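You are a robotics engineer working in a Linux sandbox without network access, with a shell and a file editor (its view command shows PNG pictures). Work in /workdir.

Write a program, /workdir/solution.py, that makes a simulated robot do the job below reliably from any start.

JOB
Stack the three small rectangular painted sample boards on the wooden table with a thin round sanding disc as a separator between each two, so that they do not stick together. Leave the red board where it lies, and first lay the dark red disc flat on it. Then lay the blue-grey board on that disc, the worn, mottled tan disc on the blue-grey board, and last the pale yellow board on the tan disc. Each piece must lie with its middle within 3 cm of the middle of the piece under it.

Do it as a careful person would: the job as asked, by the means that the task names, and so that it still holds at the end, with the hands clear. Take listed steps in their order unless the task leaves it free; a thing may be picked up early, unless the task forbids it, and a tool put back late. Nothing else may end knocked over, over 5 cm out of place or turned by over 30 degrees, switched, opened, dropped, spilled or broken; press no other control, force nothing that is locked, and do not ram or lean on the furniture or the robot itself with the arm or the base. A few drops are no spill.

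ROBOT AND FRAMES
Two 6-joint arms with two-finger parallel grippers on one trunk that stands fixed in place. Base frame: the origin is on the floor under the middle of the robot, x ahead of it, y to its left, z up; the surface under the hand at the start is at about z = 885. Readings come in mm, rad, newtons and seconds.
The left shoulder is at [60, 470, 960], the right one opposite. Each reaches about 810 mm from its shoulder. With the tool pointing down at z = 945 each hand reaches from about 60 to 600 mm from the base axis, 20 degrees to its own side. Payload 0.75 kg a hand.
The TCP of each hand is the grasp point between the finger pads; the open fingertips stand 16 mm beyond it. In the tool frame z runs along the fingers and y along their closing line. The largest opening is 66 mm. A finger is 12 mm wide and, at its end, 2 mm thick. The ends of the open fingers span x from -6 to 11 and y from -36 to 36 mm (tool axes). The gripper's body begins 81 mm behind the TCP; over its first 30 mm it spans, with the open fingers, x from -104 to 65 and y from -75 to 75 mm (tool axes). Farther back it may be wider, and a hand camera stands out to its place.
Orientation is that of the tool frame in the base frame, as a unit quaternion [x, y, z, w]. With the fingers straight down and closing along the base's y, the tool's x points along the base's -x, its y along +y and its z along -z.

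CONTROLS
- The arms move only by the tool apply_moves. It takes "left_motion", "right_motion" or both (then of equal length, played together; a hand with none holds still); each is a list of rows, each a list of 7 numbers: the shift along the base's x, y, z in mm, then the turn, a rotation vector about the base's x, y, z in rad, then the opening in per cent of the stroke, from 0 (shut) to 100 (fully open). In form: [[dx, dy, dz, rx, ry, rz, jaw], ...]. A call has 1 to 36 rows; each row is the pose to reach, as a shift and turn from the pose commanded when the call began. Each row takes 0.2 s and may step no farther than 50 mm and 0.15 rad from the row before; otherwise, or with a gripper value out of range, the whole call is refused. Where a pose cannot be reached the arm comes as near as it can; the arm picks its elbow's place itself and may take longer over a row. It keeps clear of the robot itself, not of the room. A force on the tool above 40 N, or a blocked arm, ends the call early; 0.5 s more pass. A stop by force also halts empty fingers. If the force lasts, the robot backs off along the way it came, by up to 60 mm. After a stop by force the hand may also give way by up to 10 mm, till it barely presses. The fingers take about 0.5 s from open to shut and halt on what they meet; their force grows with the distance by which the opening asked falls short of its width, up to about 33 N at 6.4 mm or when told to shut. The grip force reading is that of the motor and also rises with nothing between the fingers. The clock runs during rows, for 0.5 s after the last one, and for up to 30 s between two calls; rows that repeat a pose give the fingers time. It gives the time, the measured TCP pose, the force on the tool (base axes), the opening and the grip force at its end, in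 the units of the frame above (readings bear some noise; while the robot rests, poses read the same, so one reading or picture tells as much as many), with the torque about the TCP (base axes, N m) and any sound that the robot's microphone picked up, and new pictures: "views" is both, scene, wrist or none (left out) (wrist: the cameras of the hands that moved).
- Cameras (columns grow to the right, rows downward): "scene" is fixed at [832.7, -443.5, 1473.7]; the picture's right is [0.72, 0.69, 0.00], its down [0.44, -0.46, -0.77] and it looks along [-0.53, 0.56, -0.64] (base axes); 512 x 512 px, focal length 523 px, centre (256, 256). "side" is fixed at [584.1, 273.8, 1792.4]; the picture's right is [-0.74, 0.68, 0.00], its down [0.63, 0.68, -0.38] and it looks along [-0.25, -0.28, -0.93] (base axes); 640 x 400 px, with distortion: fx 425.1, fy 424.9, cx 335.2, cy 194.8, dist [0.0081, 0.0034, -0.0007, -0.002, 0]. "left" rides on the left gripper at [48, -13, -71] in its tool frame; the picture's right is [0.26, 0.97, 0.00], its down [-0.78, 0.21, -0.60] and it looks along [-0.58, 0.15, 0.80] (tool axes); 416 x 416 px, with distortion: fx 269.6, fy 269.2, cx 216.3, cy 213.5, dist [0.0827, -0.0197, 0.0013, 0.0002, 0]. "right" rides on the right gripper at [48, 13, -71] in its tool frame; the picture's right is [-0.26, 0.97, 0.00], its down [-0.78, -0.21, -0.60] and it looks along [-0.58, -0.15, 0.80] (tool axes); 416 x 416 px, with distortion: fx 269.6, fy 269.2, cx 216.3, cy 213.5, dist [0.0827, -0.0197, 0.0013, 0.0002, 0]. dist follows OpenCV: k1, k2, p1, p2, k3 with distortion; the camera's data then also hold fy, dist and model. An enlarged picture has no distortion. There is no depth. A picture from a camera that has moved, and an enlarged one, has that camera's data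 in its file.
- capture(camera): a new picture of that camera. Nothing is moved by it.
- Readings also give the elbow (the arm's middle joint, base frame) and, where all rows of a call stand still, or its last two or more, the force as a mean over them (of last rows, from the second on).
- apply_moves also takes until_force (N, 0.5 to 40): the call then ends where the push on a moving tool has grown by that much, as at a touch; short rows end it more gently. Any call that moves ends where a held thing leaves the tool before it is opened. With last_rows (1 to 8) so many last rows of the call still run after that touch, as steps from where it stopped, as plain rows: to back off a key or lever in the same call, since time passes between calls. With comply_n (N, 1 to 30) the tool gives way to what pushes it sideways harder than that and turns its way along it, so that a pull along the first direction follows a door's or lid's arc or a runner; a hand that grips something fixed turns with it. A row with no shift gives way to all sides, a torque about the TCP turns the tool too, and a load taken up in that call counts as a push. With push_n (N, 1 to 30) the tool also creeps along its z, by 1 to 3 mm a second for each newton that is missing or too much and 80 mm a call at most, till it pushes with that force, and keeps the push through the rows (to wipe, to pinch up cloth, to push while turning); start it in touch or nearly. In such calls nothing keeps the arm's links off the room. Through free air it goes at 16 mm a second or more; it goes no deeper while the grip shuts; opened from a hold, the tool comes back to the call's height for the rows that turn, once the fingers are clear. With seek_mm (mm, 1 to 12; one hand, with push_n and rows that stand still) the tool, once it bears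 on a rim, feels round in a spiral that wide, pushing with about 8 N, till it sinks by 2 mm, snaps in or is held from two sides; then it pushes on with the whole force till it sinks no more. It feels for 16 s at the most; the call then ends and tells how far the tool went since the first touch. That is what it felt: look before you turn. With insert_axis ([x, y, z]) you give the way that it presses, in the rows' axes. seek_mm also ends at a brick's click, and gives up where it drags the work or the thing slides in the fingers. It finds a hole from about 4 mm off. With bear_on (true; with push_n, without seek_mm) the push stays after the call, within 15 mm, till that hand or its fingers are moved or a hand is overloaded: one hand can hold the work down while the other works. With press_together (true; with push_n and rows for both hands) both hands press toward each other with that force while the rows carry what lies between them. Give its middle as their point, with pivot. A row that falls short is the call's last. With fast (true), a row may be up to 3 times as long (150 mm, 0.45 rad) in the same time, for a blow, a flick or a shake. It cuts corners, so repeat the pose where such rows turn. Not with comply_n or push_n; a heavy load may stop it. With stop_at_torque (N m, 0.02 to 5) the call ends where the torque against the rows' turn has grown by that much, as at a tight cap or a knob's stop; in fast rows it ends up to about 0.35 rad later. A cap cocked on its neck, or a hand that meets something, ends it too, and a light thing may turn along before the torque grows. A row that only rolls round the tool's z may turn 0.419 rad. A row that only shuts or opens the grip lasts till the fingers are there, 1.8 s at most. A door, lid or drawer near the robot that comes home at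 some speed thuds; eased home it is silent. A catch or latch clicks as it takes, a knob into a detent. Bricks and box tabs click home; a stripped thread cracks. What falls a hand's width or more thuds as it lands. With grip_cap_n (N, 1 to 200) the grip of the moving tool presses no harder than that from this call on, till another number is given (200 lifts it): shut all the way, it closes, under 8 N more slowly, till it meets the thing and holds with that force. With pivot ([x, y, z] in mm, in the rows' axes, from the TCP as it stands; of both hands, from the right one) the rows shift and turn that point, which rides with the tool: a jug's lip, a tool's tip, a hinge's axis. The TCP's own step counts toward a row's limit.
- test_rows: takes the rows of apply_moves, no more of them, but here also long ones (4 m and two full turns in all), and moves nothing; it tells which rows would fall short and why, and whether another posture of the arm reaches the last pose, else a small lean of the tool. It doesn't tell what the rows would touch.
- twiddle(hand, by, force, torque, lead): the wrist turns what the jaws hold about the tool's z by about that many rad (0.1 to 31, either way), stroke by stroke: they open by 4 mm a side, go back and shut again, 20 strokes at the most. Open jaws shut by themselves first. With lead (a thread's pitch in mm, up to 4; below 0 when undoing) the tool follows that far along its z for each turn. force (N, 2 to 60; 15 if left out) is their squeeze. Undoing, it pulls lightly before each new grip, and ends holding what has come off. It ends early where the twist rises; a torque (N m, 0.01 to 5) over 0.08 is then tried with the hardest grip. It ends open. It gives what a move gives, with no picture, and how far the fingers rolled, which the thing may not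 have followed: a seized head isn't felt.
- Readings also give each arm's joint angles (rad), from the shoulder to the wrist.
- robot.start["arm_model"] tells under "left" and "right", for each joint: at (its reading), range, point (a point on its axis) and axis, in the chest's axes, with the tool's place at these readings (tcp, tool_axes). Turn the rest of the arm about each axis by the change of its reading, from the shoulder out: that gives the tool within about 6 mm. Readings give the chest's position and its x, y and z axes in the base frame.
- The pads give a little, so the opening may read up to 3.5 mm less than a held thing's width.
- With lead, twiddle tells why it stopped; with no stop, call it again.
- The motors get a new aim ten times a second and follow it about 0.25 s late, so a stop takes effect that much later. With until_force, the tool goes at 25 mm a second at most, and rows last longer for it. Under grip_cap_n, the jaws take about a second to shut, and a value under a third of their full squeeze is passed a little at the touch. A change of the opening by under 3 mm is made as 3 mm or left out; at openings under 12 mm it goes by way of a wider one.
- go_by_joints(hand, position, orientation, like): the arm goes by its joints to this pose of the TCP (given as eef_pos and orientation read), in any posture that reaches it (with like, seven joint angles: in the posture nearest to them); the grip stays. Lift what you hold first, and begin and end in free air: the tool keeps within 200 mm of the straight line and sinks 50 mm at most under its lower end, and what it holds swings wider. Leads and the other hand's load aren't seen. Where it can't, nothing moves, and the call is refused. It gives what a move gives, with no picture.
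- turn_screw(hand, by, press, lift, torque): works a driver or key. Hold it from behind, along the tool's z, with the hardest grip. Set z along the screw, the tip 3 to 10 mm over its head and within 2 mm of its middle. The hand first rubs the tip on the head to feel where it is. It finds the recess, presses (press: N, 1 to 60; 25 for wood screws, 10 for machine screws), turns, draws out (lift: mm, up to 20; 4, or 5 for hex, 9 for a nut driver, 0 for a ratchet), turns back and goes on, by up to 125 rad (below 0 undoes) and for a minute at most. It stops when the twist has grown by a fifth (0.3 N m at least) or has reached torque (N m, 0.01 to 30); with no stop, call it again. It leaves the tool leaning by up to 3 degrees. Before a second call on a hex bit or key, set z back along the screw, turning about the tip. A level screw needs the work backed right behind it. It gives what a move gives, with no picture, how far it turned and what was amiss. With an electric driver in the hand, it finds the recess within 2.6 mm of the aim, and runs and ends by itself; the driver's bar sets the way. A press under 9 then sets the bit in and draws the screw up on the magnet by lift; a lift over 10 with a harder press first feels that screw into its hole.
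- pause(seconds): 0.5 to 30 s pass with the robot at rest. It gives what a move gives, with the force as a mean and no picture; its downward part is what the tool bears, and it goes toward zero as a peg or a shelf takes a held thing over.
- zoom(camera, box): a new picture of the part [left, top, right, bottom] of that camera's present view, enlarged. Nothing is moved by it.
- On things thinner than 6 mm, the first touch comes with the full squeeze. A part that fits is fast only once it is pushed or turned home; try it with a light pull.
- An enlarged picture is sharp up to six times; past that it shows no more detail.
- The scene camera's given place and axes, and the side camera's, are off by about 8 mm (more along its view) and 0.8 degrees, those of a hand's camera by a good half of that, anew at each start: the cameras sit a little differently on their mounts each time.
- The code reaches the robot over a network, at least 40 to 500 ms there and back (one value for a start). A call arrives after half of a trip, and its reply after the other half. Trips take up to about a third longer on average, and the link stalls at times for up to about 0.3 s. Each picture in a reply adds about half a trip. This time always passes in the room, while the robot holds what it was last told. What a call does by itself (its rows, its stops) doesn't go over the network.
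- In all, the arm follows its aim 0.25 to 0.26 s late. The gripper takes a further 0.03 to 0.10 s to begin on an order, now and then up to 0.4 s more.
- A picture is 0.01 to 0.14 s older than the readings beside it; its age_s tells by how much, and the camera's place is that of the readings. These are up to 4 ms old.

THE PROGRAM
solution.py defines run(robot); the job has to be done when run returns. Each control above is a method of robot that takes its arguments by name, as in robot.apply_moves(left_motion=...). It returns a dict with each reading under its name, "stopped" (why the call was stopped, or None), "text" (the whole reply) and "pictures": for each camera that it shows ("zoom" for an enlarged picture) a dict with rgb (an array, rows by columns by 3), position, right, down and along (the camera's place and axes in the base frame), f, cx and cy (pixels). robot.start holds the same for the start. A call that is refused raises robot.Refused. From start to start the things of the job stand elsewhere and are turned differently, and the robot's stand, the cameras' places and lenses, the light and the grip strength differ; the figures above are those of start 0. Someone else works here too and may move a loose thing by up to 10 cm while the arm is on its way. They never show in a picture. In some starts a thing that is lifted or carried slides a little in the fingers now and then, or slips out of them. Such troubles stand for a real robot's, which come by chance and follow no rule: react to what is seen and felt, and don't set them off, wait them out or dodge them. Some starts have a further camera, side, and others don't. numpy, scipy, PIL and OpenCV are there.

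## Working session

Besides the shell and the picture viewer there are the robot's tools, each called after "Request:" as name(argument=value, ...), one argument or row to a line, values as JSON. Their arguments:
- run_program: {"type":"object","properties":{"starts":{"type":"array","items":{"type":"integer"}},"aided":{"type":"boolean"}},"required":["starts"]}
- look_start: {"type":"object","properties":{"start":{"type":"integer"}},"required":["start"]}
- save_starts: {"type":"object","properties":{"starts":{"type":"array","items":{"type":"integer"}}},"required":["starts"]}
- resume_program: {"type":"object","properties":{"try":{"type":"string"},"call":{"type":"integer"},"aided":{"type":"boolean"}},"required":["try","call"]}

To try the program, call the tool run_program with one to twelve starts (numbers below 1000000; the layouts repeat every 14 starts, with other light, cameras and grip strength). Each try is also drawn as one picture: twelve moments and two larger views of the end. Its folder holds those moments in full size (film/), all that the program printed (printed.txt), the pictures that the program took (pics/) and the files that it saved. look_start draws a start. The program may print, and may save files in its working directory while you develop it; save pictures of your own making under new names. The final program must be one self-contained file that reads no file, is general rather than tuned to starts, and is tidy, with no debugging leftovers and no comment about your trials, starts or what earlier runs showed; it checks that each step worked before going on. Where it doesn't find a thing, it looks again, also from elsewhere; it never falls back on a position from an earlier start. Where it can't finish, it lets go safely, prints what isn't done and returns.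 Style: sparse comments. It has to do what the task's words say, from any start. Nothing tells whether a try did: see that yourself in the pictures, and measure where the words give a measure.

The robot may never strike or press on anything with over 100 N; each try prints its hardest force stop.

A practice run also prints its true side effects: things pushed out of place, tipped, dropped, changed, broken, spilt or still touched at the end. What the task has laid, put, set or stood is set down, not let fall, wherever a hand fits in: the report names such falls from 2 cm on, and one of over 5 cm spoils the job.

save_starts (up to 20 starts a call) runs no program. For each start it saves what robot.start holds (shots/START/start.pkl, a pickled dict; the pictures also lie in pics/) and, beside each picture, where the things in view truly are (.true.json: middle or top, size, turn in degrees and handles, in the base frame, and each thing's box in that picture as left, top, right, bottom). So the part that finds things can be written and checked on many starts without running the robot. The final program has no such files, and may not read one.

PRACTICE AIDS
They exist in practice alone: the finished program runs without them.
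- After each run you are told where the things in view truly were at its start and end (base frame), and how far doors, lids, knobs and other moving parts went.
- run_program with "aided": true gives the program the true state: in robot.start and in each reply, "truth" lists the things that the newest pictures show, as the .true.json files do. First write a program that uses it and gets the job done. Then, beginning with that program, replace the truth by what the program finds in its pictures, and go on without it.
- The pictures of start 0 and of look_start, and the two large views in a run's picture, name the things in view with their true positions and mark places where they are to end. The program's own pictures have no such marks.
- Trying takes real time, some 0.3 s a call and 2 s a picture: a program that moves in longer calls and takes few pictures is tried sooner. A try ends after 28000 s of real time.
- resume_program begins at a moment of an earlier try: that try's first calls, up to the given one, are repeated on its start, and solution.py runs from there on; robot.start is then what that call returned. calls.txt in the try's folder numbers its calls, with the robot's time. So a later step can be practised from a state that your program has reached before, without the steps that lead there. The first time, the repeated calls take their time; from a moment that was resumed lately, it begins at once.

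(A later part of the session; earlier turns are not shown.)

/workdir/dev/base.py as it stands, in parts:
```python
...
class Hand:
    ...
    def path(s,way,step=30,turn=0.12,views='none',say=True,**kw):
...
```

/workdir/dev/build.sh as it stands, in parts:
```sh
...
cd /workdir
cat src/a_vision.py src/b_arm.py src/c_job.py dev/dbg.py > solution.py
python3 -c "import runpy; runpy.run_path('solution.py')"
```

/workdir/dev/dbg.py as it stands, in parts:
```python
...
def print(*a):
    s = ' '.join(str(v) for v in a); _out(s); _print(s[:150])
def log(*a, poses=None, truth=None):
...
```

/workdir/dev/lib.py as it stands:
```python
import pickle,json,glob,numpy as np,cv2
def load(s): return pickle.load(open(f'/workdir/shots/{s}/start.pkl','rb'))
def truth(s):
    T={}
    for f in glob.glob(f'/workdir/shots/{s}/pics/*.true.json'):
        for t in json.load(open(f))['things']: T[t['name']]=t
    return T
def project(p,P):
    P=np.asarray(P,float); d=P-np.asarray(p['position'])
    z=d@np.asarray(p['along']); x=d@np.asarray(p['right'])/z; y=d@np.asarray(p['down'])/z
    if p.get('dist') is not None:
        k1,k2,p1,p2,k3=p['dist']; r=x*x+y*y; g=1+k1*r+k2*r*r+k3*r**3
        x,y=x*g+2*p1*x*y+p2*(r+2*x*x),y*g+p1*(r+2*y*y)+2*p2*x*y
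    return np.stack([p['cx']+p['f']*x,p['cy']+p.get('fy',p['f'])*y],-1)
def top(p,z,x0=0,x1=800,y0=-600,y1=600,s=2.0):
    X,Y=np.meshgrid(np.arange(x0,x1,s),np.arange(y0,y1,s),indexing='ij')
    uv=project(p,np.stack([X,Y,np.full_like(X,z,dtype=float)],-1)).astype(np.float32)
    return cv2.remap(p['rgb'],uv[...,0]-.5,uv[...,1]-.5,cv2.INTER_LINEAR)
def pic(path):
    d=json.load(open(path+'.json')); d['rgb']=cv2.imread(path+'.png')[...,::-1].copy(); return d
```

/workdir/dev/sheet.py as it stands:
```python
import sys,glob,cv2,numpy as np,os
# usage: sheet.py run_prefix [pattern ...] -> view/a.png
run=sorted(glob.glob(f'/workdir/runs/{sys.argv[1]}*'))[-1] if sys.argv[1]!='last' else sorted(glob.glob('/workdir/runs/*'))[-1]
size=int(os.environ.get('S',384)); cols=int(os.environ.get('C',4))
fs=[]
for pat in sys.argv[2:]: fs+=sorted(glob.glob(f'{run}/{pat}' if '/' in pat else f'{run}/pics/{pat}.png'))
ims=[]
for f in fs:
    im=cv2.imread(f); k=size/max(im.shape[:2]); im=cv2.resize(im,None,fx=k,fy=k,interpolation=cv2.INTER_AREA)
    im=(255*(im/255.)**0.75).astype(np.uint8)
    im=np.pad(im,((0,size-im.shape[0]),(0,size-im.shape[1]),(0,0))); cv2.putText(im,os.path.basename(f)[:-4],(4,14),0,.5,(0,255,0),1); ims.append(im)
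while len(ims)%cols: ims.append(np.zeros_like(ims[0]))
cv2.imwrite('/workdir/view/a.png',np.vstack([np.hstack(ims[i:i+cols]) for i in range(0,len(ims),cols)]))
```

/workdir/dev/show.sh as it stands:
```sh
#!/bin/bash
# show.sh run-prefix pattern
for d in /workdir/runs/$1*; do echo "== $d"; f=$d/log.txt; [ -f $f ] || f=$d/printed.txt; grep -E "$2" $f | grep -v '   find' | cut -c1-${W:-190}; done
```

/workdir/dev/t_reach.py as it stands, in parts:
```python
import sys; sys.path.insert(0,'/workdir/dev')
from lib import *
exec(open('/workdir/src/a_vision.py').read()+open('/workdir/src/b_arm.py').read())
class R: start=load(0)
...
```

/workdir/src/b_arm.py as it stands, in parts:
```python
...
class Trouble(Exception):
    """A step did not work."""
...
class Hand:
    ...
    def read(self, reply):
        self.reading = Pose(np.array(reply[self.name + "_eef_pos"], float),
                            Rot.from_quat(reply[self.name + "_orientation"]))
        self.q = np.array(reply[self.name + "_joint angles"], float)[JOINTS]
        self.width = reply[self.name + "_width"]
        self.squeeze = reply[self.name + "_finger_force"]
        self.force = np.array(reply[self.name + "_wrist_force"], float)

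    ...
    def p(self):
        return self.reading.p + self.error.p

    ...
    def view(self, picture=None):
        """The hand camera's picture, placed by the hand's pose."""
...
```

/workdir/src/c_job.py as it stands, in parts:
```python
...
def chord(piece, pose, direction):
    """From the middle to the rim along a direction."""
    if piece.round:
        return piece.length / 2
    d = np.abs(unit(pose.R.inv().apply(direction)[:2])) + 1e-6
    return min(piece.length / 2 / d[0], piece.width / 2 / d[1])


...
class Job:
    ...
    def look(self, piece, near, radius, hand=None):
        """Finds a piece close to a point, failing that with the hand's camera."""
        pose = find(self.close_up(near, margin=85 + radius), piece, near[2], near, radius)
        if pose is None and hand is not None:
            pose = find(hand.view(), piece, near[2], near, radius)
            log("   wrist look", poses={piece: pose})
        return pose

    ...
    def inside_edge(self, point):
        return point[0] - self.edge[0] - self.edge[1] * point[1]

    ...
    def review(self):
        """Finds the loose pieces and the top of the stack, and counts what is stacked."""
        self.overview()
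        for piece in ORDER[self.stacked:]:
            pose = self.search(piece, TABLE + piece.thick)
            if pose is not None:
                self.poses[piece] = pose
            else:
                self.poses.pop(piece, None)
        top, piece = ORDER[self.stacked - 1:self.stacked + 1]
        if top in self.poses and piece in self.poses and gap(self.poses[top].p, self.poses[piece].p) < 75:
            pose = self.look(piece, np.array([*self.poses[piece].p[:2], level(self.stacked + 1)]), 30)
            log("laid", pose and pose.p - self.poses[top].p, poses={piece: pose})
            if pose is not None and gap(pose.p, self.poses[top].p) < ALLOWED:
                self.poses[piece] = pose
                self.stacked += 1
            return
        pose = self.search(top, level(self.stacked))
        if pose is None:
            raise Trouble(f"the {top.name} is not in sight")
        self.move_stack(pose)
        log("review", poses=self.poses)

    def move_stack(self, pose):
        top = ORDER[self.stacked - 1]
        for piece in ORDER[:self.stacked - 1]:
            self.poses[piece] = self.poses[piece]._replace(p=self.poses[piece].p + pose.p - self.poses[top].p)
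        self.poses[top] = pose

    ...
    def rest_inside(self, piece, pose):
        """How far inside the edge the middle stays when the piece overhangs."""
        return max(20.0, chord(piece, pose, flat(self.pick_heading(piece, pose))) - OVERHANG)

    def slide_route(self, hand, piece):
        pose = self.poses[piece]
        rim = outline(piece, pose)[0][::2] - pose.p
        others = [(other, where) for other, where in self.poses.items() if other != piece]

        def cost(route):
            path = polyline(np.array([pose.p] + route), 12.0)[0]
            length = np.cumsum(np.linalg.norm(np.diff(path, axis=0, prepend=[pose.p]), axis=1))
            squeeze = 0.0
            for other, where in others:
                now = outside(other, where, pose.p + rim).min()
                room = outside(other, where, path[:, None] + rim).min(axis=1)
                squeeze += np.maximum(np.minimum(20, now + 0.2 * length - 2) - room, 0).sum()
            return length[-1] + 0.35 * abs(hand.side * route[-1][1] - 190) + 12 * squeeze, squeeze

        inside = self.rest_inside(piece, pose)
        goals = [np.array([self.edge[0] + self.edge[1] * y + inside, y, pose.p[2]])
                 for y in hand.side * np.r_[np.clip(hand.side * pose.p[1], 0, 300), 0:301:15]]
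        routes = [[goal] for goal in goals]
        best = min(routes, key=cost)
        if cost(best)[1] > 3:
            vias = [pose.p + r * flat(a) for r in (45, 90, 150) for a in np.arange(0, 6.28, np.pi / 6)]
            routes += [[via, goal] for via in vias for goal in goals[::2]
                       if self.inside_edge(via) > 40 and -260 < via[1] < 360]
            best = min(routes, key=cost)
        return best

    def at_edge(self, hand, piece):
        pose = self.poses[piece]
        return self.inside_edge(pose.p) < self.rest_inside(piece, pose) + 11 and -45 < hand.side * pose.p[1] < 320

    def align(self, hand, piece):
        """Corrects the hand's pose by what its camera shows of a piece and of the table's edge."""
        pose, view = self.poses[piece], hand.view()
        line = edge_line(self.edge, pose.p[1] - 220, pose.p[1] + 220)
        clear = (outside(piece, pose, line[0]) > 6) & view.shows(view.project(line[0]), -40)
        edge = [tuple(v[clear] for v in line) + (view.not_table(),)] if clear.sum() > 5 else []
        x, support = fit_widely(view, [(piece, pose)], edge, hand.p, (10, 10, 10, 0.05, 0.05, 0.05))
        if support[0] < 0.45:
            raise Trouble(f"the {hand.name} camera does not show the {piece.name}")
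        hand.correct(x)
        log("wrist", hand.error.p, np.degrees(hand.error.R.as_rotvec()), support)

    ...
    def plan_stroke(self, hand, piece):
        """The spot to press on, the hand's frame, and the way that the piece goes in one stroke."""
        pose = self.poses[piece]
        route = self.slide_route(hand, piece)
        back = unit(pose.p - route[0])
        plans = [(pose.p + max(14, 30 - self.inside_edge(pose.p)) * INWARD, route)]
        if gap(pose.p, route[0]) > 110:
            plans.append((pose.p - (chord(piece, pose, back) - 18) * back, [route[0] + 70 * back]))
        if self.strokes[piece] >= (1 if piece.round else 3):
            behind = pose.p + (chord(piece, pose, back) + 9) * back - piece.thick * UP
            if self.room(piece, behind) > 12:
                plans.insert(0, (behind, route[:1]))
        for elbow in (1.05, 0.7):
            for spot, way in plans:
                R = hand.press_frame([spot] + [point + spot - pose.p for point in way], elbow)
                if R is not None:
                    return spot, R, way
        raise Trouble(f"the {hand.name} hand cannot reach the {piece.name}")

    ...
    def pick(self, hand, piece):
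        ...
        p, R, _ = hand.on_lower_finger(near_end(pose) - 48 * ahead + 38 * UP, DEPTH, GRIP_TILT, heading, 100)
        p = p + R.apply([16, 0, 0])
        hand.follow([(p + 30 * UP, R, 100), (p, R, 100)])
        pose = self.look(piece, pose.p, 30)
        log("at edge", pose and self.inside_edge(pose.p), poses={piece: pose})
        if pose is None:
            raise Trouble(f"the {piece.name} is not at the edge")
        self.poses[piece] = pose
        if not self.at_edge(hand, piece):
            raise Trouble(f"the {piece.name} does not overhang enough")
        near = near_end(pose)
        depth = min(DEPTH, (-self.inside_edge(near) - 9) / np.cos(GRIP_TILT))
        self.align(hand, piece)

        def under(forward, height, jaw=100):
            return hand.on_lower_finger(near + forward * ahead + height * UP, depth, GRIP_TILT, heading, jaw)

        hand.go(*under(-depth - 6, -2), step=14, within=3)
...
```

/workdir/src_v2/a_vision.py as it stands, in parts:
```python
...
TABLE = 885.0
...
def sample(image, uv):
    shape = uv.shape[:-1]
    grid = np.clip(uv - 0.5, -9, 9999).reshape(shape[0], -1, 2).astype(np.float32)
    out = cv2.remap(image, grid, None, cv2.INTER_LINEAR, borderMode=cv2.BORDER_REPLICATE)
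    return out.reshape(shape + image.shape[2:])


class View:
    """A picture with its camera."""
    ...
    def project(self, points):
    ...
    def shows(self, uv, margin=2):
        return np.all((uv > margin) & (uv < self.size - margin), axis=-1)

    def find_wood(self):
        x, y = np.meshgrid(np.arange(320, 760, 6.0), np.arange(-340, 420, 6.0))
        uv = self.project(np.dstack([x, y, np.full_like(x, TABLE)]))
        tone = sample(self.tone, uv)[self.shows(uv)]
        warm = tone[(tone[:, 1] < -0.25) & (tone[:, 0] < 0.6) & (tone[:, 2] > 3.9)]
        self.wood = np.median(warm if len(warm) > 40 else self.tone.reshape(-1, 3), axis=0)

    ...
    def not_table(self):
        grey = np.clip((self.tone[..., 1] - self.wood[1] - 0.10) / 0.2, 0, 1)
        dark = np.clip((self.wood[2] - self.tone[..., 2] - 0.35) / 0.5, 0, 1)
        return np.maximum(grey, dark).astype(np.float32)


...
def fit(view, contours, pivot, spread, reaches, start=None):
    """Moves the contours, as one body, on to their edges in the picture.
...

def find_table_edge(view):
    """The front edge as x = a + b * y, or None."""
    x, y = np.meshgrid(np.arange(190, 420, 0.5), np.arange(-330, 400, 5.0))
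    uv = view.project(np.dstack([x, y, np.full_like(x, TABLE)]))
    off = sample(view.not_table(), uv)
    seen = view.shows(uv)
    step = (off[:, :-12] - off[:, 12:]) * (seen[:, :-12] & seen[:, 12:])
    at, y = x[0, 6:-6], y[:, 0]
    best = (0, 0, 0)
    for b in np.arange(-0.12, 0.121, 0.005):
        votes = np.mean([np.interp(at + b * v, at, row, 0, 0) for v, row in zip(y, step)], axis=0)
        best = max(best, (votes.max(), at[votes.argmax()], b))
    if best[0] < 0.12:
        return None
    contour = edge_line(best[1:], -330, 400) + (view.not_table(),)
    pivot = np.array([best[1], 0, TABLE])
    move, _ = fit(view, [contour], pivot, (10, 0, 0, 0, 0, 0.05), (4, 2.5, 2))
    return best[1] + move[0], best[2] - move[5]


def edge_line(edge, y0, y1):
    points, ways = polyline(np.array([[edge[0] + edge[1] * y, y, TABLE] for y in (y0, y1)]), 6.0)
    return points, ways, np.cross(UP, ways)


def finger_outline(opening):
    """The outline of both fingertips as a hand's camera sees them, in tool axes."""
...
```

```bash
cd /workdir && W=170 dev/show.sh 016_start27 'shift|stroke|dragged|at edge|wrist|While|NOTE|shut'; W=170 dev/show.sh 016_start23 'stroke|dragged|at edge|While';  W=150 dev/show.sh 016_start26 'shift|stroke|dragged|at edge|While' | head -16
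```

```text
== /workdir/runs/016_start27
[9 11s] shift [12.8 -8.2 -5.3] edge (247.44 -0.04)
[10 11s] stroke [14.  0.  0.] ([258.1 270.  887. ])
[23 39s]    wrist look new=None
[23 39s] dragged [281.7 269.6 887. ] new=None
While at the dark red disc: the dark red disc did not follow the fingertips.
[25 43s] stroke [69.2 23.2 -2. ] ([258.1 270.  887. ])
[28 48s] wrist [2.4 3.  0.7] [ 1.6 -0.6 -3.2] (0.94 0.28)
[39 63s] dragged [282.7 269.2 887. ] new=[284.8 292.  886. ] err[-2.2  1.   0. ] y10 t0
NOTE 42 left hand out of reach, approached as far as the arm can: row 9 (row 9: the arm would meet the robot's body; short by 3.0 mm and 0.017 rad)
[43 70s] at edge 20.10 new=[256.3 291.5 886. ] err[-2.7  1.5  0. ] y9 t0
[44 70s] wrist [-2.4 -3.   4.7] [-0.1 -1.  -3.3] (0.77 0.32)
[48 81s] shut 0.80 33.10 (0.00 24.90) depth 33.00
[63 106s] stroke [14.  0.  0.] ([258.2 240.  891. ])
[78 133s] dragged [283.1 238.3 891. ] slate=[311.2 246.6 888. ] err[-1.8  1.6  0. ] y89 t0
[82 139s] stroke [14.  0.  0.] ([258.8 225.  891. ])
[93 155s] dragged [283.3 223.3 891. ] slate=[285.4 229.  888. ] err[0.4 1.  0. ] y89 t0
[97 163s] at edge 17.08 slate=[255.7 230.  888. ] err[-2.3  2.   0. ] y89 t0
[98 163s] wrist [-3.6 -7.6  3.9] [ 0.8 -0.6 -1.3] (0.86 0.48)
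[102 173s] shut 5.00 33.10 (0.00 22.50) depth 33.00
[117 198s] stroke [14.  0.  0.] ([271.3 -75.  887. ])
[132 221s]    wrist look used=None
[132 221s] dragged [296.7 -73.7 887. ] used=None
While at the tan disc: the tan disc did not follow the fingertips.
[134 226s] stroke [67. 29. -2.] ([271.3 -75.  887. ])
[137 232s] wrist [-3.   4.7  2.1] [-0.1 -1.4 -2.5] (0.86 0.17)
[148 248s] dragged [293.6 -72.7 887. ] used=[298.9 -57.5 886. ] err[ 2.9 -1.5 -0. ] y86 t0
[152 255s] at edge 21.05 used=[271.  -64.1 886. ] err[ 2.  -2.1  0. ] y86 t0
[153 255s] wrist [-3.  -1.5  2.1] [-0.2 -0.6  4. ] (0.89 0.92)
[159 268s] shut 0.80 32.70 (0.00 25.90) depth 33.00
[175 296s] stroke [-45.8 -19.8   0. ] ([336.3 -92.2 891. ])
[178 303s] wrist [0.8 1.  3. ] [-0.  -1.2  1.5] (0.91)
[192 323s]    wrist look straw=None
[192 323s] dragged [361.8 -88.9 891. ] straw=None
While at the pale yellow board: the pale yellow board did not follow the fingertips.
[194 328s] stroke [14.  0.  0.] ([ 272.1 -120.   891. ])
[208 351s] dragged [ 295.5 -117.6  891. ] straw=[ 315.1 -107.5  888. ] err[ 3.1 -1.5 -0. ] y89 t0
[212 358s] stroke [14.  0.  0.] ([ 272.1 -120.   891. ])
[223 375s] dragged [ 289.3 -118.   891. ] straw=[ 288.5 -106.3  888. ] err[ 3.5 -2.3  0. ] y89 t0
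[227 383s] at edge 20.92 straw=[ 272.4 -104.8  888. ] err[ 3.4 -1.8  0. ] y89 t0
[228 383s] wrist [-5.   2.9  5.3] [-2.1 -0.   1.4] (0.84 0.83)
[232 393s] shut 5.00 33.00 (0.00 25.90) depth 33.00
== /workdir/runs/016_start23
[10 10s] stroke [14.  0.  0.] ([318.5 195.  887. ])
[21 34s] dragged [341.9 195.  887. ] new=[365.4 190.1 886. ] err[ 0.4 -2.9  0. ] y-27 t0
[25 40s] stroke [73.  0. -2.] ([318.5 188.9 887. ])
[37 56s] dragged [336.4 188.9 887. ] new=[336.9 189.1 886. ] err[-0.1 -2.9  0. ] y-27 t0
[41 63s] at edge 27.30 new=[324.8 189.9 886. ] err[-2.2 -1.1  0. ] y-27 t0
[61 95s] stroke [14.  0.  0.] ([317.5 195.  891. ])
[76 122s] dragged [341.4 193.8 891. ] slate=[388.3 186.  888. ] err[-0.7 -2.  -0. ] y89 t0
[80 128s] stroke [14.  0.  0.] ([317.6 183.8 891. ])
[91 143s] dragged [339.9 184.  891. ] slate=[352.3 183.3 888. ] err[-0.7 -1.7 -0. ] y89 t0
[95 150s] at edge 24.21 slate=[321.8 182.8 888. ] err[-1.2 -2.2 -0. ] y89 t0
[115 183s] stroke [14.  0.  0.] ([ 319.3 -195.   887. ])
[128 202s] dragged [ 341.1 -192.8  887. ] used=[ 368.4 -187.   886. ] err[-0.6 -4.   0. ] y90 t0
[132 208s] stroke [73.  0. -2.] ([ 319.2 -184.3  887. ])
[144 223s] dragged [ 336.  -184.3  887. ] used=[ 337.9 -184.4  886. ] err[-1.1 -4.4  0. ] y91 t0
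[148 230s] at edge 26.87 used=[ 325.1 -184.6  886. ] err[-0.9 -4.6  0. ] y92 t0
[168 264s] stroke [14.  0.  0.] ([ 318.3 -195.   891. ])
[183 288s] dragged [ 341.8 -195.5  891. ] straw=[ 373.4 -193.3  888. ] err[ 0.4 -4.3  0. ] y91 t0
[187 295s] stroke [14.  0.  0.] ([ 318.3 -193.1  891. ])
[198 308s] dragged [ 340.5 -193.1  891. ] straw=[ 345.7 -192.7  888. ] err[-0.3 -4.7  0. ] y91 t0
[202 315s] at edge 20.58 straw=[ 318.8 -191.7  888. ] err[-0.2 -4.7  0. ] y91 t0
== /workdir/runs/016_start26
[9 10s] shift [1.8 7.7 4.9] edge (249.80 -0.01)
[10 10s] stroke [14.  0.  0.] ([268.8 195.  887. ])
[23 34s] dragged [293.7 195.4 887. ] new=[306.6 196.6 886. ] err[-1.4  4.6  0. ] y97 t0
[27 40s] at edge 28.59 new=[276.3 196.7 886. ] err[-2.7  5.7  0. ] y97 t0
[51 74s] stroke [14.  0.  0.] ([267.8 195.  891. ])
[66 96s] dragged [292.9 196.1 891. ] slate=[329.4 193.5 888. ] err[-1.6  5.5 -0. ] y90 t0
[70 102s] stroke [14.  0.  0.] ([267.8 192.8 891. ])
[81 115s] dragged [289.8 192.5 891. ] slate=[298.4 192.2 888. ] err[-2.6  5.2  0. ] y90 t0
[85 122s] at edge 27.32 slate=[275.1 191.5 888. ] err[-1.9  5.5 -0. ] y90 t0
[105 152s] stroke [14.  0.  0.] ([ 272.5 -165.   887. ])
[117 169s] dragged [ 295.9 -164.3  887. ] used=[ 311.8 -158.8  886. ] err[ 0.8  3.2 -0. ] y90 t0
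[121 175s] at edge 32.17 used=[ 283.6 -158.1  886. ] err[ 0.6  2.9 -0. ] y90 t0
While at the tan disc: the tan disc does not overhang enough.
[125 183s] at edge 32.17 used=[ 283.6 -158.1  886. ] err[ 0.6  2.9 -0. ] y90 t0
While at the tan disc: the tan disc does not overhang enough.
```

```bash
cd /workdir && cat > dev/t_edge_view.py <<'EOF'
import sys; sys.path.insert(0,'/workdir/dev')
from lib import *
ims=[]
for d in sorted(glob.glob('/workdir/runs/012*')):
    f=sorted(glob.glob(d+'/pics/0*_scene.png'))[1][:-4]; p=pic(f)
    im=top(p,885,170,370,-400,450,1.0)[...,::-1].transpose(1,0,2).copy()
    im=cv2.resize(im,(130,850)); cv2.putText(im,d[-2:],(4,14),0,.5,(0,255,0),1); ims.append(im)
cv2.imwrite('/workdir/view/a.png',np.hstack(ims))
EOF
python3 dev/t_edge_view.py; grep -h shift runs/012*/printed.txt
```

```text
[9 11s] shift [ 9.3 -6.5 -1.8] edge (249.81 -0.00)
[9 10s] shift [-9.7 10.5 -6. ] edge (252.99 0.01)
[9 10s] shift [-34.2  11.9   0.2] edge (250.12 0.00)
[9 10s] shift [-9.   0.6 15.9] edge (304.59 -0.01)
[9 10s] shift [-3.   8.8  8.7] edge (303.67 -0.00)
[9 10s] shift [11.9  0.9  7.1] edge (250.33 -0.01)
[9 10s] shift [ -7.6 -11.6  13.9] edge (249.44 -0.00)
[9 10s] shift [ 6.8 -5.7  6. ] edge (297.91 -0.00)
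[9 10s] shift [20.4 21.9 13.7] edge (249.82 0.00)
[9 11s] shift [ 9.5 -7.2 15. ] edge (246.83 -0.02)
[9 10s] shift [1.9 7.8 5. ] edge (249.81 -0.01)
[9 11s] shift [12.9 -8.3 -5.3] edge (247.59 -0.04)
```

View /workdir/view/a.png

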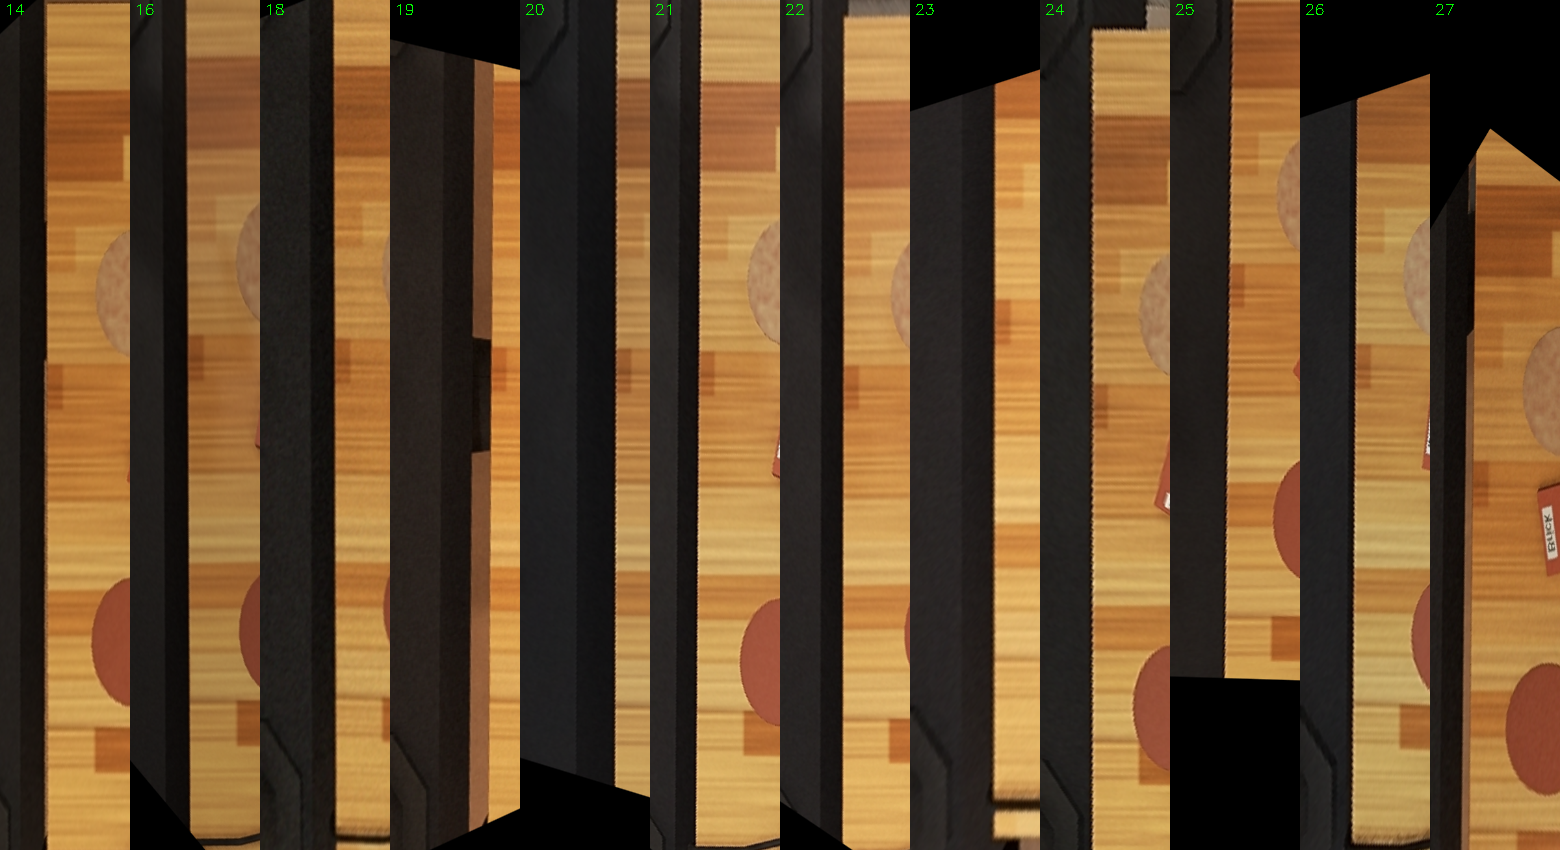

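```bash
cd /workdir && python3 - <<'EOF'
a=open('src/a_vision.py').read()
old=a[a.index("def find_table_edge"):a.index("def edge_line")]
new='''def find_table_edge(view):
    """The front edge as x = a + b * y, or None: the innermost line that runs right across."""
    x, y = np.meshgrid(np.arange(190, 420, 0.5), np.arange(-300, 380, 6.0))
    uv = view.project(np.dstack([x, y, np.full_like(x, TABLE)]))
    rgb, seen = sample(view.rgb, uv), view.shows(uv)
    step = np.linalg.norm(rgb[:, 8:] - rgb[:, :-8], axis=-1) / np.exp(view.wood[2])
    step[~(seen[:, 8:] & seen[:, :-8])] = np.nan
    at, y = x[0, 4:-4], y[:, 0]

    def strength(b):
        rows = np.sort([np.interp(at + b * v, at, row) for v, row in zip(y, step)], axis=0)
        count = np.isfinite(rows).sum(axis=0)
        return np.where(count > 30, rows[(0.25 * count).astype(int), np.arange(len(at))], 0)

    b = max(np.arange(-0.1, 0.101, 0.004), key=lambda b: np.sum(strength(b) ** 3))
    s = strength(b)
    peaks = [k for k in range(5, len(at) - 5) if s[k] > 0.06 and s[k] == s[k - 5:k + 6].max()]
    if not peaks:
        return None
    a = at[peaks[-1]]
    contour = edge_line((a, b), -300, 380) + (view.not_table(),)
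    move, _ = fit(view, [contour], np.array([a, 0, TABLE]), (2, 0, 0, 0, 0, 0.005), (2, 1.5))
    return a + move[0], b - move[5]


'''
a=a.replace(old,new)
open('src/a_vision.py','w').write(a)
EOF
cat > dev/t_edge.py <<'EOF'
import sys,re,time; sys.path.insert(0,'/workdir/dev')
from lib import *
src=open('/workdir/src/a_vision.py').read().replace("    if not peaks:","    DBG.append([(at[k],round(float(s[k]),2)) for k in peaks]+[round(float(s[peaks[-1]+25:].max()),3)] if peaks else None)\n    if not peaks:")
DBG=[]; exec(src)
for d in sorted(glob.glob('/workdir/runs/01[02]*')):
    f=sorted(glob.glob(d+'/pics/0*_scene.png'))[2][:-4]; v=View(pic(f)); v.find_wood()
    l=[l for l in open(d+'/printed.txt') if ' shift ' in l][0]; n=[float(x) for x in re.findall(r'-?\d+\.?\d*',l.split('shift')[1])]
    v.pos+=n[:3]; t=time.time(); e=find_table_edge(v)
    print(d[-11:],'old',n[3:],'new',np.round(e,3),DBG[-1],round(time.time()-t,2))
for s in range(14):
    st=load(s)
    for cam in ('scene','side'):
        if cam in st['pictures']:
            v=View(st['pictures'][cam]); v.find_wood(); e=find_table_edge(v); print(s,cam,e and np.round(e,3),DBG[-1])
EOF
python3 dev/t_edge.py 2>&1 | sed 's/np.float64//g'
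```

```text
/010_start0 old [252.16, 0.01] new [2.52122e+02 1.20000e-02] [((229.5), 0.08), ((252.0), 0.82), 0.006] 0.04
/010_start1 old [300.76, 0.01] new [3.00788e+02 9.00000e-03] [((208.5), 0.09), ((246.5), 0.55), ((301.5), 0.47), 0.012] 0.04
/010_start3 old [245.19, -0.01] new [ 2.4518e+02 -9.0000e-03] [((206.0), 0.09), ((245.0), 0.85), 0.007] 0.04
/010_start4 old [250.28, 0.0] new [2.50313e+02 3.00000e-03] [((203.0), 0.1), ((234.0), 0.28), ((250.5), 0.3), 0.007] 0.04
012_start14 old [249.81, -0.0] new [ 2.50015e+02 -3.00000e-03] [((211.0), 0.1), ((250.0), 0.73), 0.009] 0.04
012_start16 old [252.99, 0.01] new [2.5298e+02 8.0000e-03] [((215.5), 0.12), ((253.0), 1.02), 0.009] 0.04
012_start18 old [250.12, 0.0] new [2.50166e+02 5.00000e-03] [((213.0), 0.1), ((250.0), 0.93), 0.014] 0.04
012_start19 old [304.59, -0.01] new [ 3.04607e+02 -1.00000e-02] [((226.0), 0.08), ((274.0), 0.55), ((305.0), 0.54), 0.011] 0.04
012_start20 old [303.67, -0.0] new [ 3.03734e+02 -3.00000e-03] [((243.5), 0.09), ((304.0), 0.87), 0.007] 0.04
012_start21 old [250.33, -0.01] new [ 2.50396e+02 -9.00000e-03] [((218.5), 0.12), ((250.5), 0.97), 0.007] 0.04
012_start22 old [249.44, -0.0] new [ 2.49425e+02 -3.00000e-03] [((214.5), 0.12), ((249.5), 0.94), 0.008] 0.04
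012_start23 old [297.91, -0.0] new [ 2.97959e+02 -2.00000e-03] [((297.5), 0.81), 0.008] 0.04
012_start24 old [249.82, 0.0] new [249.872  -0.   ] [((250.5), 0.61), 0.008] 0.04
012_start25 old [246.83, -0.02] new [ 2.46739e+02 -1.90000e-02] [((246.5), 0.85), 0.007] 0.04
012_start26 old [249.81, -0.01] new [ 2.49796e+02 -1.10000e-02] [((240.5), 0.1), ((250.0), 0.93), 0.009] 0.04
012_start27 old [247.59, -0.04] new [ 2.52614e+02 -1.40000e-02] [((208.0), 0.12), ((241.0), 0.53), ((253.0), 0.38), 0.016] 0.04
0 scene [2.61072e+02 1.20000e-02] [((238.5), 0.07), ((261.0), 0.81), 0.006]
0 side [ 2.34751e+02 -1.00000e-03] [((234.5), 0.09), 0.044]
1 scene [2.89966e+02 8.00000e-03] [((198.5), 0.11), ((236.5), 0.21), ((290.0), 0.46), 0.013]
1 side [3.00041e+02 9.00000e-03] [((194.5), 0.07), ((300.5), 0.33), 0.006]
2 scene [ 2.50847e+02 -8.00000e-03] [((243.0), 0.09), ((251.0), 0.92), 0.016]
2 side [2.55147e+02 1.00000e-03] [((255.5), 0.15), 0.018]
3 scene [ 2.51501e+02 -9.00000e-03] [((214.0), 0.09), ((251.0), 0.84), 0.007]
3 side [2.57603e+02 1.00000e-03] [((258.0), 0.32), 0.013]
4 scene [2.34239e+02 3.00000e-03] [((217.5), 0.1), ((235.0), 0.32), 0.007]
4 side [2.39988e+02 4.00000e-03] [((216.0), 0.06), ((240.5), 0.42), 0.014]
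5 scene [3.13538e+02 2.70000e-02] [((252.0), 0.08), ((313.5), 1.0), 0.006]
5 side [294.746  -0.   ] [((295.5), 0.32), 0.008]
6 scene [3.17055e+02 1.40000e-02] [((259.0), 0.14), ((317.5), 0.34), 0.007]
6 side [ 2.98105e+02 -1.00000e-03] [((298.5), 0.18), 0.008]
7 scene [2.41856e+02 3.00000e-03] [((210.5), 0.11), ((242.0), 0.92), 0.013]
7 side [ 2.42614e+02 -3.00000e-03] [((207.0), 0.15), ((241.0), 0.09), ((244.0), 0.09), 0.009]
8 scene [ 2.72875e+02 -4.00000e-03] [((240.0), 0.12), ((273.0), 0.9), 0.011]
8 side [ 2.51811e+02 -7.00000e-03] [((254.0), 0.1), 0.008]
9 scene [2.75088e+02 8.00000e-03] [((239.0), 0.51), ((275.0), 0.38), 0.007]
9 side [ 3.09906e+02 -5.00000e-03] [((312.0), 0.18), 0.008]
10 scene [ 2.21301e+02 -1.80000e-02] [((221.5), 0.6), 0.01]
10 side [2.54906e+02 4.00000e-03] [((256.0), 0.35), 0.006]
11 scene [2.60262e+02 4.00000e-03] [((221.0), 0.08), ((260.0), 0.85), 0.011]
11 side None None
12 scene [2.37817e+02 1.10000e-02] [((224.5), 0.1), ((238.5), 0.73), 0.008]
12 side [ 2.61795e+02 -3.00000e-03] [((208.0), 0.07), ((233.5), 0.06), ((264.0), 0.25), 0.008]
13 scene [ 2.57329e+02 -3.30000e-02] [((220.0), 0.12), ((257.5), 1.04), 0.008]
13 side [2.42963e+02 3.00000e-03] [((243.0), 0.06), 0.01]
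```

```bash
cd /workdir && python3 - <<'EOF'
a=open('src/a_vision.py').read()
a=a.replace("if s[k] > 0.06 and","if s[k] > 0.05 and")
open('src/a_vision.py','w').write(a)
c=open('src/c_job.py').read()
old=c[c.index("    def at_edge(self"):c.index("    def align(self")]
c=c.replace(old,'''    def at_edge(self, hand, piece, slack=9):
        pose = self.poses[piece]
        return self.inside_edge(pose.p) < self.rest_inside(piece, pose) + slack and -45 < hand.side * pose.p[1] < 270 + slack

''')
c=c.replace('''        if not self.at_edge(hand, piece):
            raise Trouble(f"the {piece.name} does not overhang''','''        if not self.at_edge(hand, piece, 13):
            raise Trouble(f"the {piece.name} does not overhang''')
c=c.replace("np.r_[np.clip(hand.side * pose.p[1], 0, 300), 0:301:15]]","np.r_[np.clip(hand.side * pose.p[1], 0, 255), 0:256:15]]")
c=c.replace('''            plans.append((pose.p - (chord(piece, pose, back) - 18) * back, [route[0] + 70 * back]))''','''            plans.append((pose.p - (chord(piece, pose, back) - 28) * back, [pose.p - 75 * back]))''')
c=c.replace('''        self.move_stack(pose)
        log("review", poses=self.poses)''','''        self.move_stack(pose)
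        if piece in self.poses:
            self.poses[piece] = self.look(piece, self.poses[piece].p, 20) or self.poses[piece]
        log("review", poses=self.poses)''')
open('src/c_job.py','w').write(c)
EOF
dev/build.sh
```

```text
(no output)
```

Request:
run_program(
  starts=[1001,2002,3003,4004,5005,6006,7007,8008,9009,10010,11011,12012],
)

```text
start 1001: the program ran to its end; ended at 305 s after 166 calls; force stops 0; side effects: none; picture: runs/017_start1001/film.png
truly, at the start (base frame, mm): new sanding disc middle [382.0, 261.0, 886.0], turned -171.0 degrees; brick sample board middle [439.0, 50.0, 888.0], turned -75.0 degrees; slate sample board middle [562.0, 259.0, 888.0], turned 90.0 degrees; used sanding disc middle [390.0, -120.0, 886.0], turned 90.0 degrees; straw sample board middle [521.0, -71.0, 888.0], turned 90.0 degrees
truly, at the end (base frame, mm): new sanding disc middle [434.0, 49.0, 892.0], turned -170.0 degrees; brick sample board middle [439.0, 50.0, 888.0], turned -75.0 degrees; slate sample board middle [432.0, 48.0, 896.0], turned 92.0 degrees; used sanding disc middle [425.0, 47.0, 900.0], turned 90.0 degrees; straw sample board middle [420.0, 46.0, 904.0], turned 90.0 degrees
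All five pieces are stacked.

start 2002: the program ran to its end; ended at 282 s after 167 calls; force stops 0; side effects: none; picture: runs/017_start2002/film.png
truly, at the start (base frame, mm): new sanding disc middle [383.0, 225.0, 886.0], turned 127.0 degrees; brick sample board middle [448.0, 45.0, 888.0], turned 110.0 degrees; slate sample board middle [557.0, 254.0, 888.0], turned 90.0 degrees; used sanding disc middle [390.0, -120.0, 886.0], turned 90.0 degrees; straw sample board middle [554.0, -136.0, 888.0], turned 90.0 degrees
truly, at the end (base frame, mm): new sanding disc middle [444.0, 44.0, 892.0], turned 130.0 degrees; brick sample board middle [448.0, 45.0, 888.0], turned 110.0 degrees; slate sample board middle [425.0, 44.0, 896.0], turned 90.0 degrees; used sanding disc middle [420.0, 44.0, 900.0], turned 91.0 degrees; straw sample board middle [416.0, 45.0, 904.0], turned 89.0 degrees
All five pieces are stacked.

start 3003: the program ran to its end; ended at 272 s after 171 calls; force stops 0; side effects: none; picture: runs/017_start3003/film.png
truly, at the start (base frame, mm): new sanding disc middle [382.0, 261.0, 886.0], turned -171.0 degrees; brick sample board middle [439.0, 50.0, 888.0], turned -75.0 degrees; slate sample board middle [562.0, 259.0, 888.0], turned 90.0 degrees; used sanding disc middle [390.0, -120.0, 886.0], turned 90.0 degrees; straw sample board middle [521.0, -71.0, 888.0], turned 90.0 degrees
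truly, at the end (base frame, mm): new sanding disc middle [435.0, 48.0, 892.0], turned -173.0 degrees; brick sample board middle [439.0, 50.0, 888.0], turned -75.0 degrees; slate sample board middle [431.0, 49.0, 896.0], turned 90.0 degrees; used sanding disc middle [424.0, 49.0, 900.0], turned 88.0 degrees; straw sample board middle [422.0, 49.0, 904.0], turned 88.0 degrees
All five pieces are stacked.

start 4004: the program ran to its end; ended at 231 s after 161 calls; force stops 0; side effects: none; picture: runs/017_start4004/film.png
truly, at the start (base frame, mm): new sanding disc middle [383.0, 225.0, 886.0], turned 127.0 degrees; brick sample board middle [448.0, 45.0, 888.0], turned 110.0 degrees; slate sample board middle [557.0, 254.0, 888.0], turned 90.0 degrees; used sanding disc middle [390.0, -120.0, 886.0], turned 90.0 degrees; straw sample board middle [554.0, -136.0, 888.0], turned 90.0 degrees
truly, at the end (base frame, mm): new sanding disc middle [443.0, 45.0, 892.0], turned 130.0 degrees; brick sample board middle [448.0, 45.0, 888.0], turned 110.0 degrees; slate sample board middle [434.0, 44.0, 896.0], turned 89.0 degrees; used sanding disc middle [434.0, 44.0, 900.0], turned 92.0 degrees; straw sample board middle [430.0, 42.0, 904.0], turned 90.0 degrees
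All five pieces are stacked.

start 5005: the program ran to its end; ended at 267 s after 178 calls; force stops 0; side effects: none; picture: runs/017_start5005/film.png
truly, at the start (base frame, mm): new sanding disc middle [382.0, 261.0, 886.0], turned -171.0 degrees; brick sample board middle [439.0, 50.0, 888.0], turned -75.0 degrees; slate sample board middle [562.0, 259.0, 888.0], turned 90.0 degrees; used sanding disc middle [390.0, -120.0, 886.0], turned 90.0 degrees; straw sample board middle [521.0, -71.0, 888.0], turned 90.0 degrees
truly, at the end (base frame, mm): new sanding disc middle [437.0, 49.0, 892.0], turned -171.0 degrees; brick sample board middle [439.0, 50.0, 888.0], turned -75.0 degrees; slate sample board middle [438.0, 48.0, 896.0], turned 91.0 degrees; used sanding disc middle [435.0, 49.0, 900.0], turned 90.0 degrees; straw sample board middle [429.0, 50.0, 904.0], turned 89.0 degrees
All five pieces are stacked.

start 6006: the program ran to its end; ended at 268 s after 174 calls; force stops 0; side effects: chip tipped; chip on the floor; chip was dropped, not set down; straw sample board was let fall 83 cm into its place; picture: runs/017_start6006/film.png
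truly, at the start (base frame, mm): new sanding disc middle [383.0, 225.0, 886.0], turned 127.0 degrees; brick sample board middle [448.0, 45.0, 888.0], turned 110.0 degrees; slate sample board middle [557.0, 254.0, 888.0], turned 90.0 degrees; used sanding disc middle [390.0, -120.0, 886.0], turned 90.0 degrees; straw sample board middle [554.0, -136.0, 888.0], turned 90.0 degrees
truly, at the end (base frame, mm): new sanding disc middle [444.0, 43.0, 892.0], turned 130.0 degrees; brick sample board middle [448.0, 45.0, 888.0], turned 110.0 degrees; slate sample board middle [444.0, 46.0, 896.0], turned 90.0 degrees; used sanding disc middle [443.0, 45.0, 900.0], turned 93.0 degrees; straw sample board middle [194.0, -162.0, 42.0], turned 90.0 degrees
NOTE 161 heard: thud, thud
While at the pale yellow board: the jaws missed the pale yellow board.
Stopped: the pale yellow board is not in sight. Not stacked: pale yellow board.

start 7007: the program ran to its end; ended at 253 s after 166 calls; force stops 0; side effects: none; picture: runs/017_start7007/film.png
truly, at the start (base frame, mm): new sanding disc middle [382.0, 261.0, 886.0], turned -171.0 degrees; brick sample board middle [439.0, 50.0, 888.0], turned -75.0 degrees; slate sample board middle [562.0, 259.0, 888.0], turned 90.0 degrees; used sanding disc middle [390.0, -120.0, 886.0], turned 90.0 degrees; straw sample board middle [521.0, -71.0, 888.0], turned 90.0 degrees
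truly, at the end (base frame, mm): new sanding disc middle [430.0, 49.0, 892.0], turned -171.0 degrees; brick sample board middle [439.0, 50.0, 888.0], turned -75.0 degrees; slate sample board middle [429.0, 50.0, 896.0], turned 90.0 degrees; used sanding disc middle [425.0, 52.0, 900.0], turned 88.0 degrees; straw sample board middle [423.0, 54.0, 904.0], turned 86.0 degrees
All five pieces are stacked.

start 8008: the program ran to its end; ended at 260 s after 159 calls; force stops 0; side effects: none; picture: runs/017_start8008/film.png
truly, at the start (base frame, mm): new sanding disc middle [383.0, 225.0, 886.0], turned 127.0 degrees; brick sample board middle [448.0, 45.0, 888.0], turned 110.0 degrees; slate sample board middle [557.0, 254.0, 888.0], turned 90.0 degrees; used sanding disc middle [390.0, -120.0, 886.0], turned 90.0 degrees; straw sample board middle [554.0, -136.0, 888.0], turned 90.0 degrees
truly, at the end (base frame, mm): new sanding disc middle [433.0, 45.0, 892.0], turned 130.0 degrees; brick sample board middle [448.0, 45.0, 888.0], turned 110.0 degrees; slate sample board middle [429.0, 46.0, 896.0], turned 91.0 degrees; used sanding disc middle [423.0, 46.0, 900.0], turned 91.0 degrees; straw sample board middle [425.0, 45.0, 904.0], turned 90.0 degrees
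All five pieces are stacked.

start 9009: the program ran to its end; ended at 265 s after 198 calls; force stops 0; side effects: none; picture: runs/017_start9009/film.png
truly, at the start (base frame, mm): new sanding disc middle [382.0, 261.0, 886.0], turned -171.0 degrees; brick sample board middle [439.0, 50.0, 888.0], turned -75.0 degrees; slate sample board middle [562.0, 259.0, 888.0], turned 90.0 degrees; used sanding disc middle [390.0, -120.0, 886.0], turned 90.0 degrees; straw sample board middle [521.0, -71.0, 888.0], turned 90.0 degrees
truly, at the end (base frame, mm): new sanding disc middle [437.0, 49.0, 892.0], turned -171.0 degrees; brick sample board middle [439.0, 50.0, 888.0], turned -75.0 degrees; slate sample board middle [435.0, 47.0, 896.0], turned 89.0 degrees; used sanding disc middle [432.0, 45.0, 900.0], turned 90.0 degrees; straw sample board middle [435.0, 42.0, 904.0], turned 88.0 degrees
All five pieces are stacked.

start 10010: the program ran to its end; ended at 239 s after 160 calls; force stops 0; side effects: none; picture: runs/017_start10010/film.png
truly, at the start (base frame, mm): new sanding disc middle [383.0, 225.0, 886.0], turned 127.0 degrees; brick sample board middle [448.0, 45.0, 888.0], turned 110.0 degrees; slate sample board middle [557.0, 254.0, 888.0], turned 90.0 degrees; used sanding disc middle [390.0, -120.0, 886.0], turned 90.0 degrees; straw sample board middle [554.0, -136.0, 888.0], turned 90.0 degrees
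truly, at the end (base frame, mm): new sanding disc middle [447.0, 47.0, 892.0], turned 129.0 degrees; brick sample board middle [448.0, 45.0, 888.0], turned 110.0 degrees; slate sample board middle [437.0, 49.0, 896.0], turned 88.0 degrees; used sanding disc middle [433.0, 49.0, 900.0], turned 87.0 degrees; straw sample board middle [430.0, 49.0, 904.0], turned 88.0 degrees
All five pieces are stacked.

start 11011: the program ran to its end; ended at 341 s after 232 calls; force stops 0; side effects: none; picture: runs/017_start11011/film.png
truly, at the start (base frame, mm): new sanding disc middle [382.0, 261.0, 886.0], turned -171.0 degrees; brick sample board middle [439.0, 50.0, 888.0], turned -75.0 degrees; slate sample board middle [562.0, 259.0, 888.0], turned 90.0 degrees; used sanding disc middle [390.0, -120.0, 886.0], turned 90.0 degrees; straw sample board middle [521.0, -71.0, 888.0], turned 90.0 degrees
truly, at the end (base frame, mm): new sanding disc middle [436.0, 49.0, 892.0], turned 175.0 degrees; brick sample board middle [439.0, 50.0, 888.0], turned -75.0 degrees; slate sample board middle [431.0, 48.0, 896.0], turned 92.0 degrees; used sanding disc middle [430.0, 48.0, 900.0], turned 83.0 degrees; straw sample board middle [427.0, 51.0, 904.0], turned 89.0 degrees
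While at the dark red disc: the dark red disc did not follow the fingertips.
While at the tan disc: the tan disc did not follow the fingertips.
All five pieces are stacked.

start 12012: the program ran to its end; ended at 301 s after 190 calls; force stops 0; side effects: none; picture: runs/017_start12012/film.png
truly, at the start (base frame, mm): new sanding disc middle [383.0, 225.0, 886.0], turned 127.0 degrees; brick sample board middle [448.0, 45.0, 888.0], turned 110.0 degrees; slate sample board middle [557.0, 254.0, 888.0], turned 90.0 degrees; used sanding disc middle [390.0, -120.0, 886.0], turned 90.0 degrees; straw sample board middle [554.0, -136.0, 888.0], turned 90.0 degrees
truly, at the end (base frame, mm): new sanding disc middle [446.0, 46.0, 892.0], turned 129.0 degrees; brick sample board middle [448.0, 45.0, 888.0], turned 110.0 degrees; slate sample board middle [456.0, 46.0, 896.0], turned 91.0 degrees; used sanding disc middle [452.0, 46.0, 900.0], turned 93.0 degrees; straw sample board middle [450.0, 41.0, 904.0], turned 89.0 degrees
All five pieces are stacked.
```

```bash
cd /workdir && W=200 dev/show.sh 017_start6006 '.' | tail -26; tail -22 runs/017_start6006/calls.txt; ls runs/017_start6006/pics | grep png | tail -12 | tr '\n' ' '
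```

```text
[132 206s] press 3.23 [ 7.6  7.7 12.4]
[133 208s] drag [ 510.4 -144.   908. ] strain [ -1.9  -1.1 -12.2] [15.4 11.7  3.7]
[134 210s] drag [ 457.4 -151.2  907.9] strain [ -3.5  -2.  -13.4] [13.8 10.5  4.3]
[135 212s] drag [ 404.5 -159.2  907.3] strain [ -3.8  -1.8 -14.2] [11.9 11.9  5.8]
[136 213s] drag [ 352.6 -167.   906.8] strain [ -5.2  -2.6 -14.9] [10.9 11.2  5.4]
[137 215s] drag [ 299.6 -176.2  906.2] strain [ -6.3  -3.4 -15.5] [11.4  9.7  9.4]
[138 215s] dragged [ 292.7 -177.2  891. ] straw=[ 312.3 -173.7  888. ]
[139 217s] drag [ 267.1 -173.   906. ] strain [ -6.5  -3.2 -14.8] [10.3  9.2 10.6]
[143 221s] review new=[448.2  45.  892. ] slate=[447.3  47.2 896. ] used=[446.2  46.  900. ] straw=[ 283.2 -170.4  888. ] brick=[450.5  46.3 888. ]
[143 221s] stroke [14.  0.  0.] ([ 269.3 -180.   891. ])
[145 225s] hover [-2.7 -5.9 53.1] straw=[ 283.3 -170.4  888. ]
[149 230s] press 5.20 [0.4 3.5 5.4]
[150 231s] press 2.00 [1.7 4.4 8.4]
[151 232s] press 1.80 [-0.7  1.6 14.6]
[152 233s] press 1.70 [-2.5 -0.8 20.8]
[153 234s] drag [ 292.3 -169.3  907.5] strain [  1.3  -8.1 -12.3] [ 4.5 16.3 10.3]
[154 234s] dragged [ 281.8 -174.9  891. ] straw=[ 284.1 -171.8  888. ]
[155 236s] drag [ 273.3 -167.   907.1] strain [ -3.2  -2.3 -10.1] [10.3 10.9  7.3]
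[158 241s] at edge 13.92 straw=[ 263.4 -170.5  888. ]
[159 241s] wrist [  0.7 -15.1  -1.5] [-0.5 -0.6 -5.6] (0.79 1.00)
NOTE 161 heard: thud, thud
[163 248s] lifted
[164 250s] shut 0.00 16.20 (0.00 17.30) depth 33.00
While at the pale yellow board: the jaws missed the pale yellow board.
[174 268s] review new=[448.2  45.  892. ] slate=[447.3  47.2 896. ] used=[446.2  46.  900. ] brick=[450.5  46.3 888. ]
Stopped: the pale yellow board is not in sight. Not stacked: pale yellow board.
153 233.9 s apply_moves
154 234.1 s zoom
155 236.1 s apply_moves
156 238.0 s apply_moves
157 240.9 s apply_moves
158 241.1 s zoom
159 241.6 s capture
160 243.6 s apply_moves
161 245.3 s apply_moves
162 246.2 s apply_moves
163 248.3 s apply_moves
164 250.4 s apply_moves
165 253.1 s apply_moves
166 253.3 s capture
167 254.3 s zoom
168 255.3 s capture
169 258.5 s apply_moves
170 258.6 s capture
171 261.4 s apply_moves
172 264.7 s apply_moves
173 264.9 s capture
174 267.5 s apply_moves
165_zoom.png 169_scene.png 170_zoom.png 172_zoom.png 182_zoom.png 186_zoom.png 187_right.png 195_scene.png 196_zoom.png 197_side.png 199_left.png 202_right.png 
```

```bash
cd /workdir && S=512 C=3 python3 dev/sheet.py 017_start6006 '172_zoom' '182_zoom' '186_zoom' '187_right' '195_scene' '196_zoom'; W=200 dev/show.sh 017_start6006 'shift|start fit|height|at edge|wrist'
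```

```text
== /workdir/runs/017_start6006
[4 10s] height red board 6.61 0.94
[5 10s] height dark red disc 5.51 1.00
[6 10s] height blue-grey board 5.42 1.00
[7 10s] height tan disc 8.26 1.00
[8 10s] height pale yellow board 5.42 1.00
[8 10s] start fit [ 6.3 13.8 -2.7] [ 4.8 -3.   2.3] (0.05 1.00 0.96)
[8 10s] start fit [ 2.2 18.5 -5.9] [-0.3 -3.5  0.9] (0.03 0.77 0.99)
[9 10s] shift [ 4.2 16.1  5.5] edge (250.89 0.01)
[26 40s] at edge 18.60 new=[271.2 195.9 886. ]
[27 40s] wrist [ -0.7  17.2 -10. ] [2.5 3.8 2.3] (1.00 1.00)
[65 101s] at edge 18.45 slate=[271.  193.6 888. ]
[66 101s] wrist [-3.9 15.6 -7.9] [3.  4.1 3.4] (0.93 0.90)
[101 155s] at edge 18.19 used=[ 267.7 -165.1  886. ]
[102 155s] wrist [ 10.9 -17.5  -1. ] [-0.4  0.7 -3.5] (0.76 0.77)
[158 241s] at edge 13.92 straw=[ 263.4 -170.5  888. ]
[159 241s] wrist [  0.7 -15.1  -1.5] [-0.5 -0.6 -5.6] (0.79 1.00)
```

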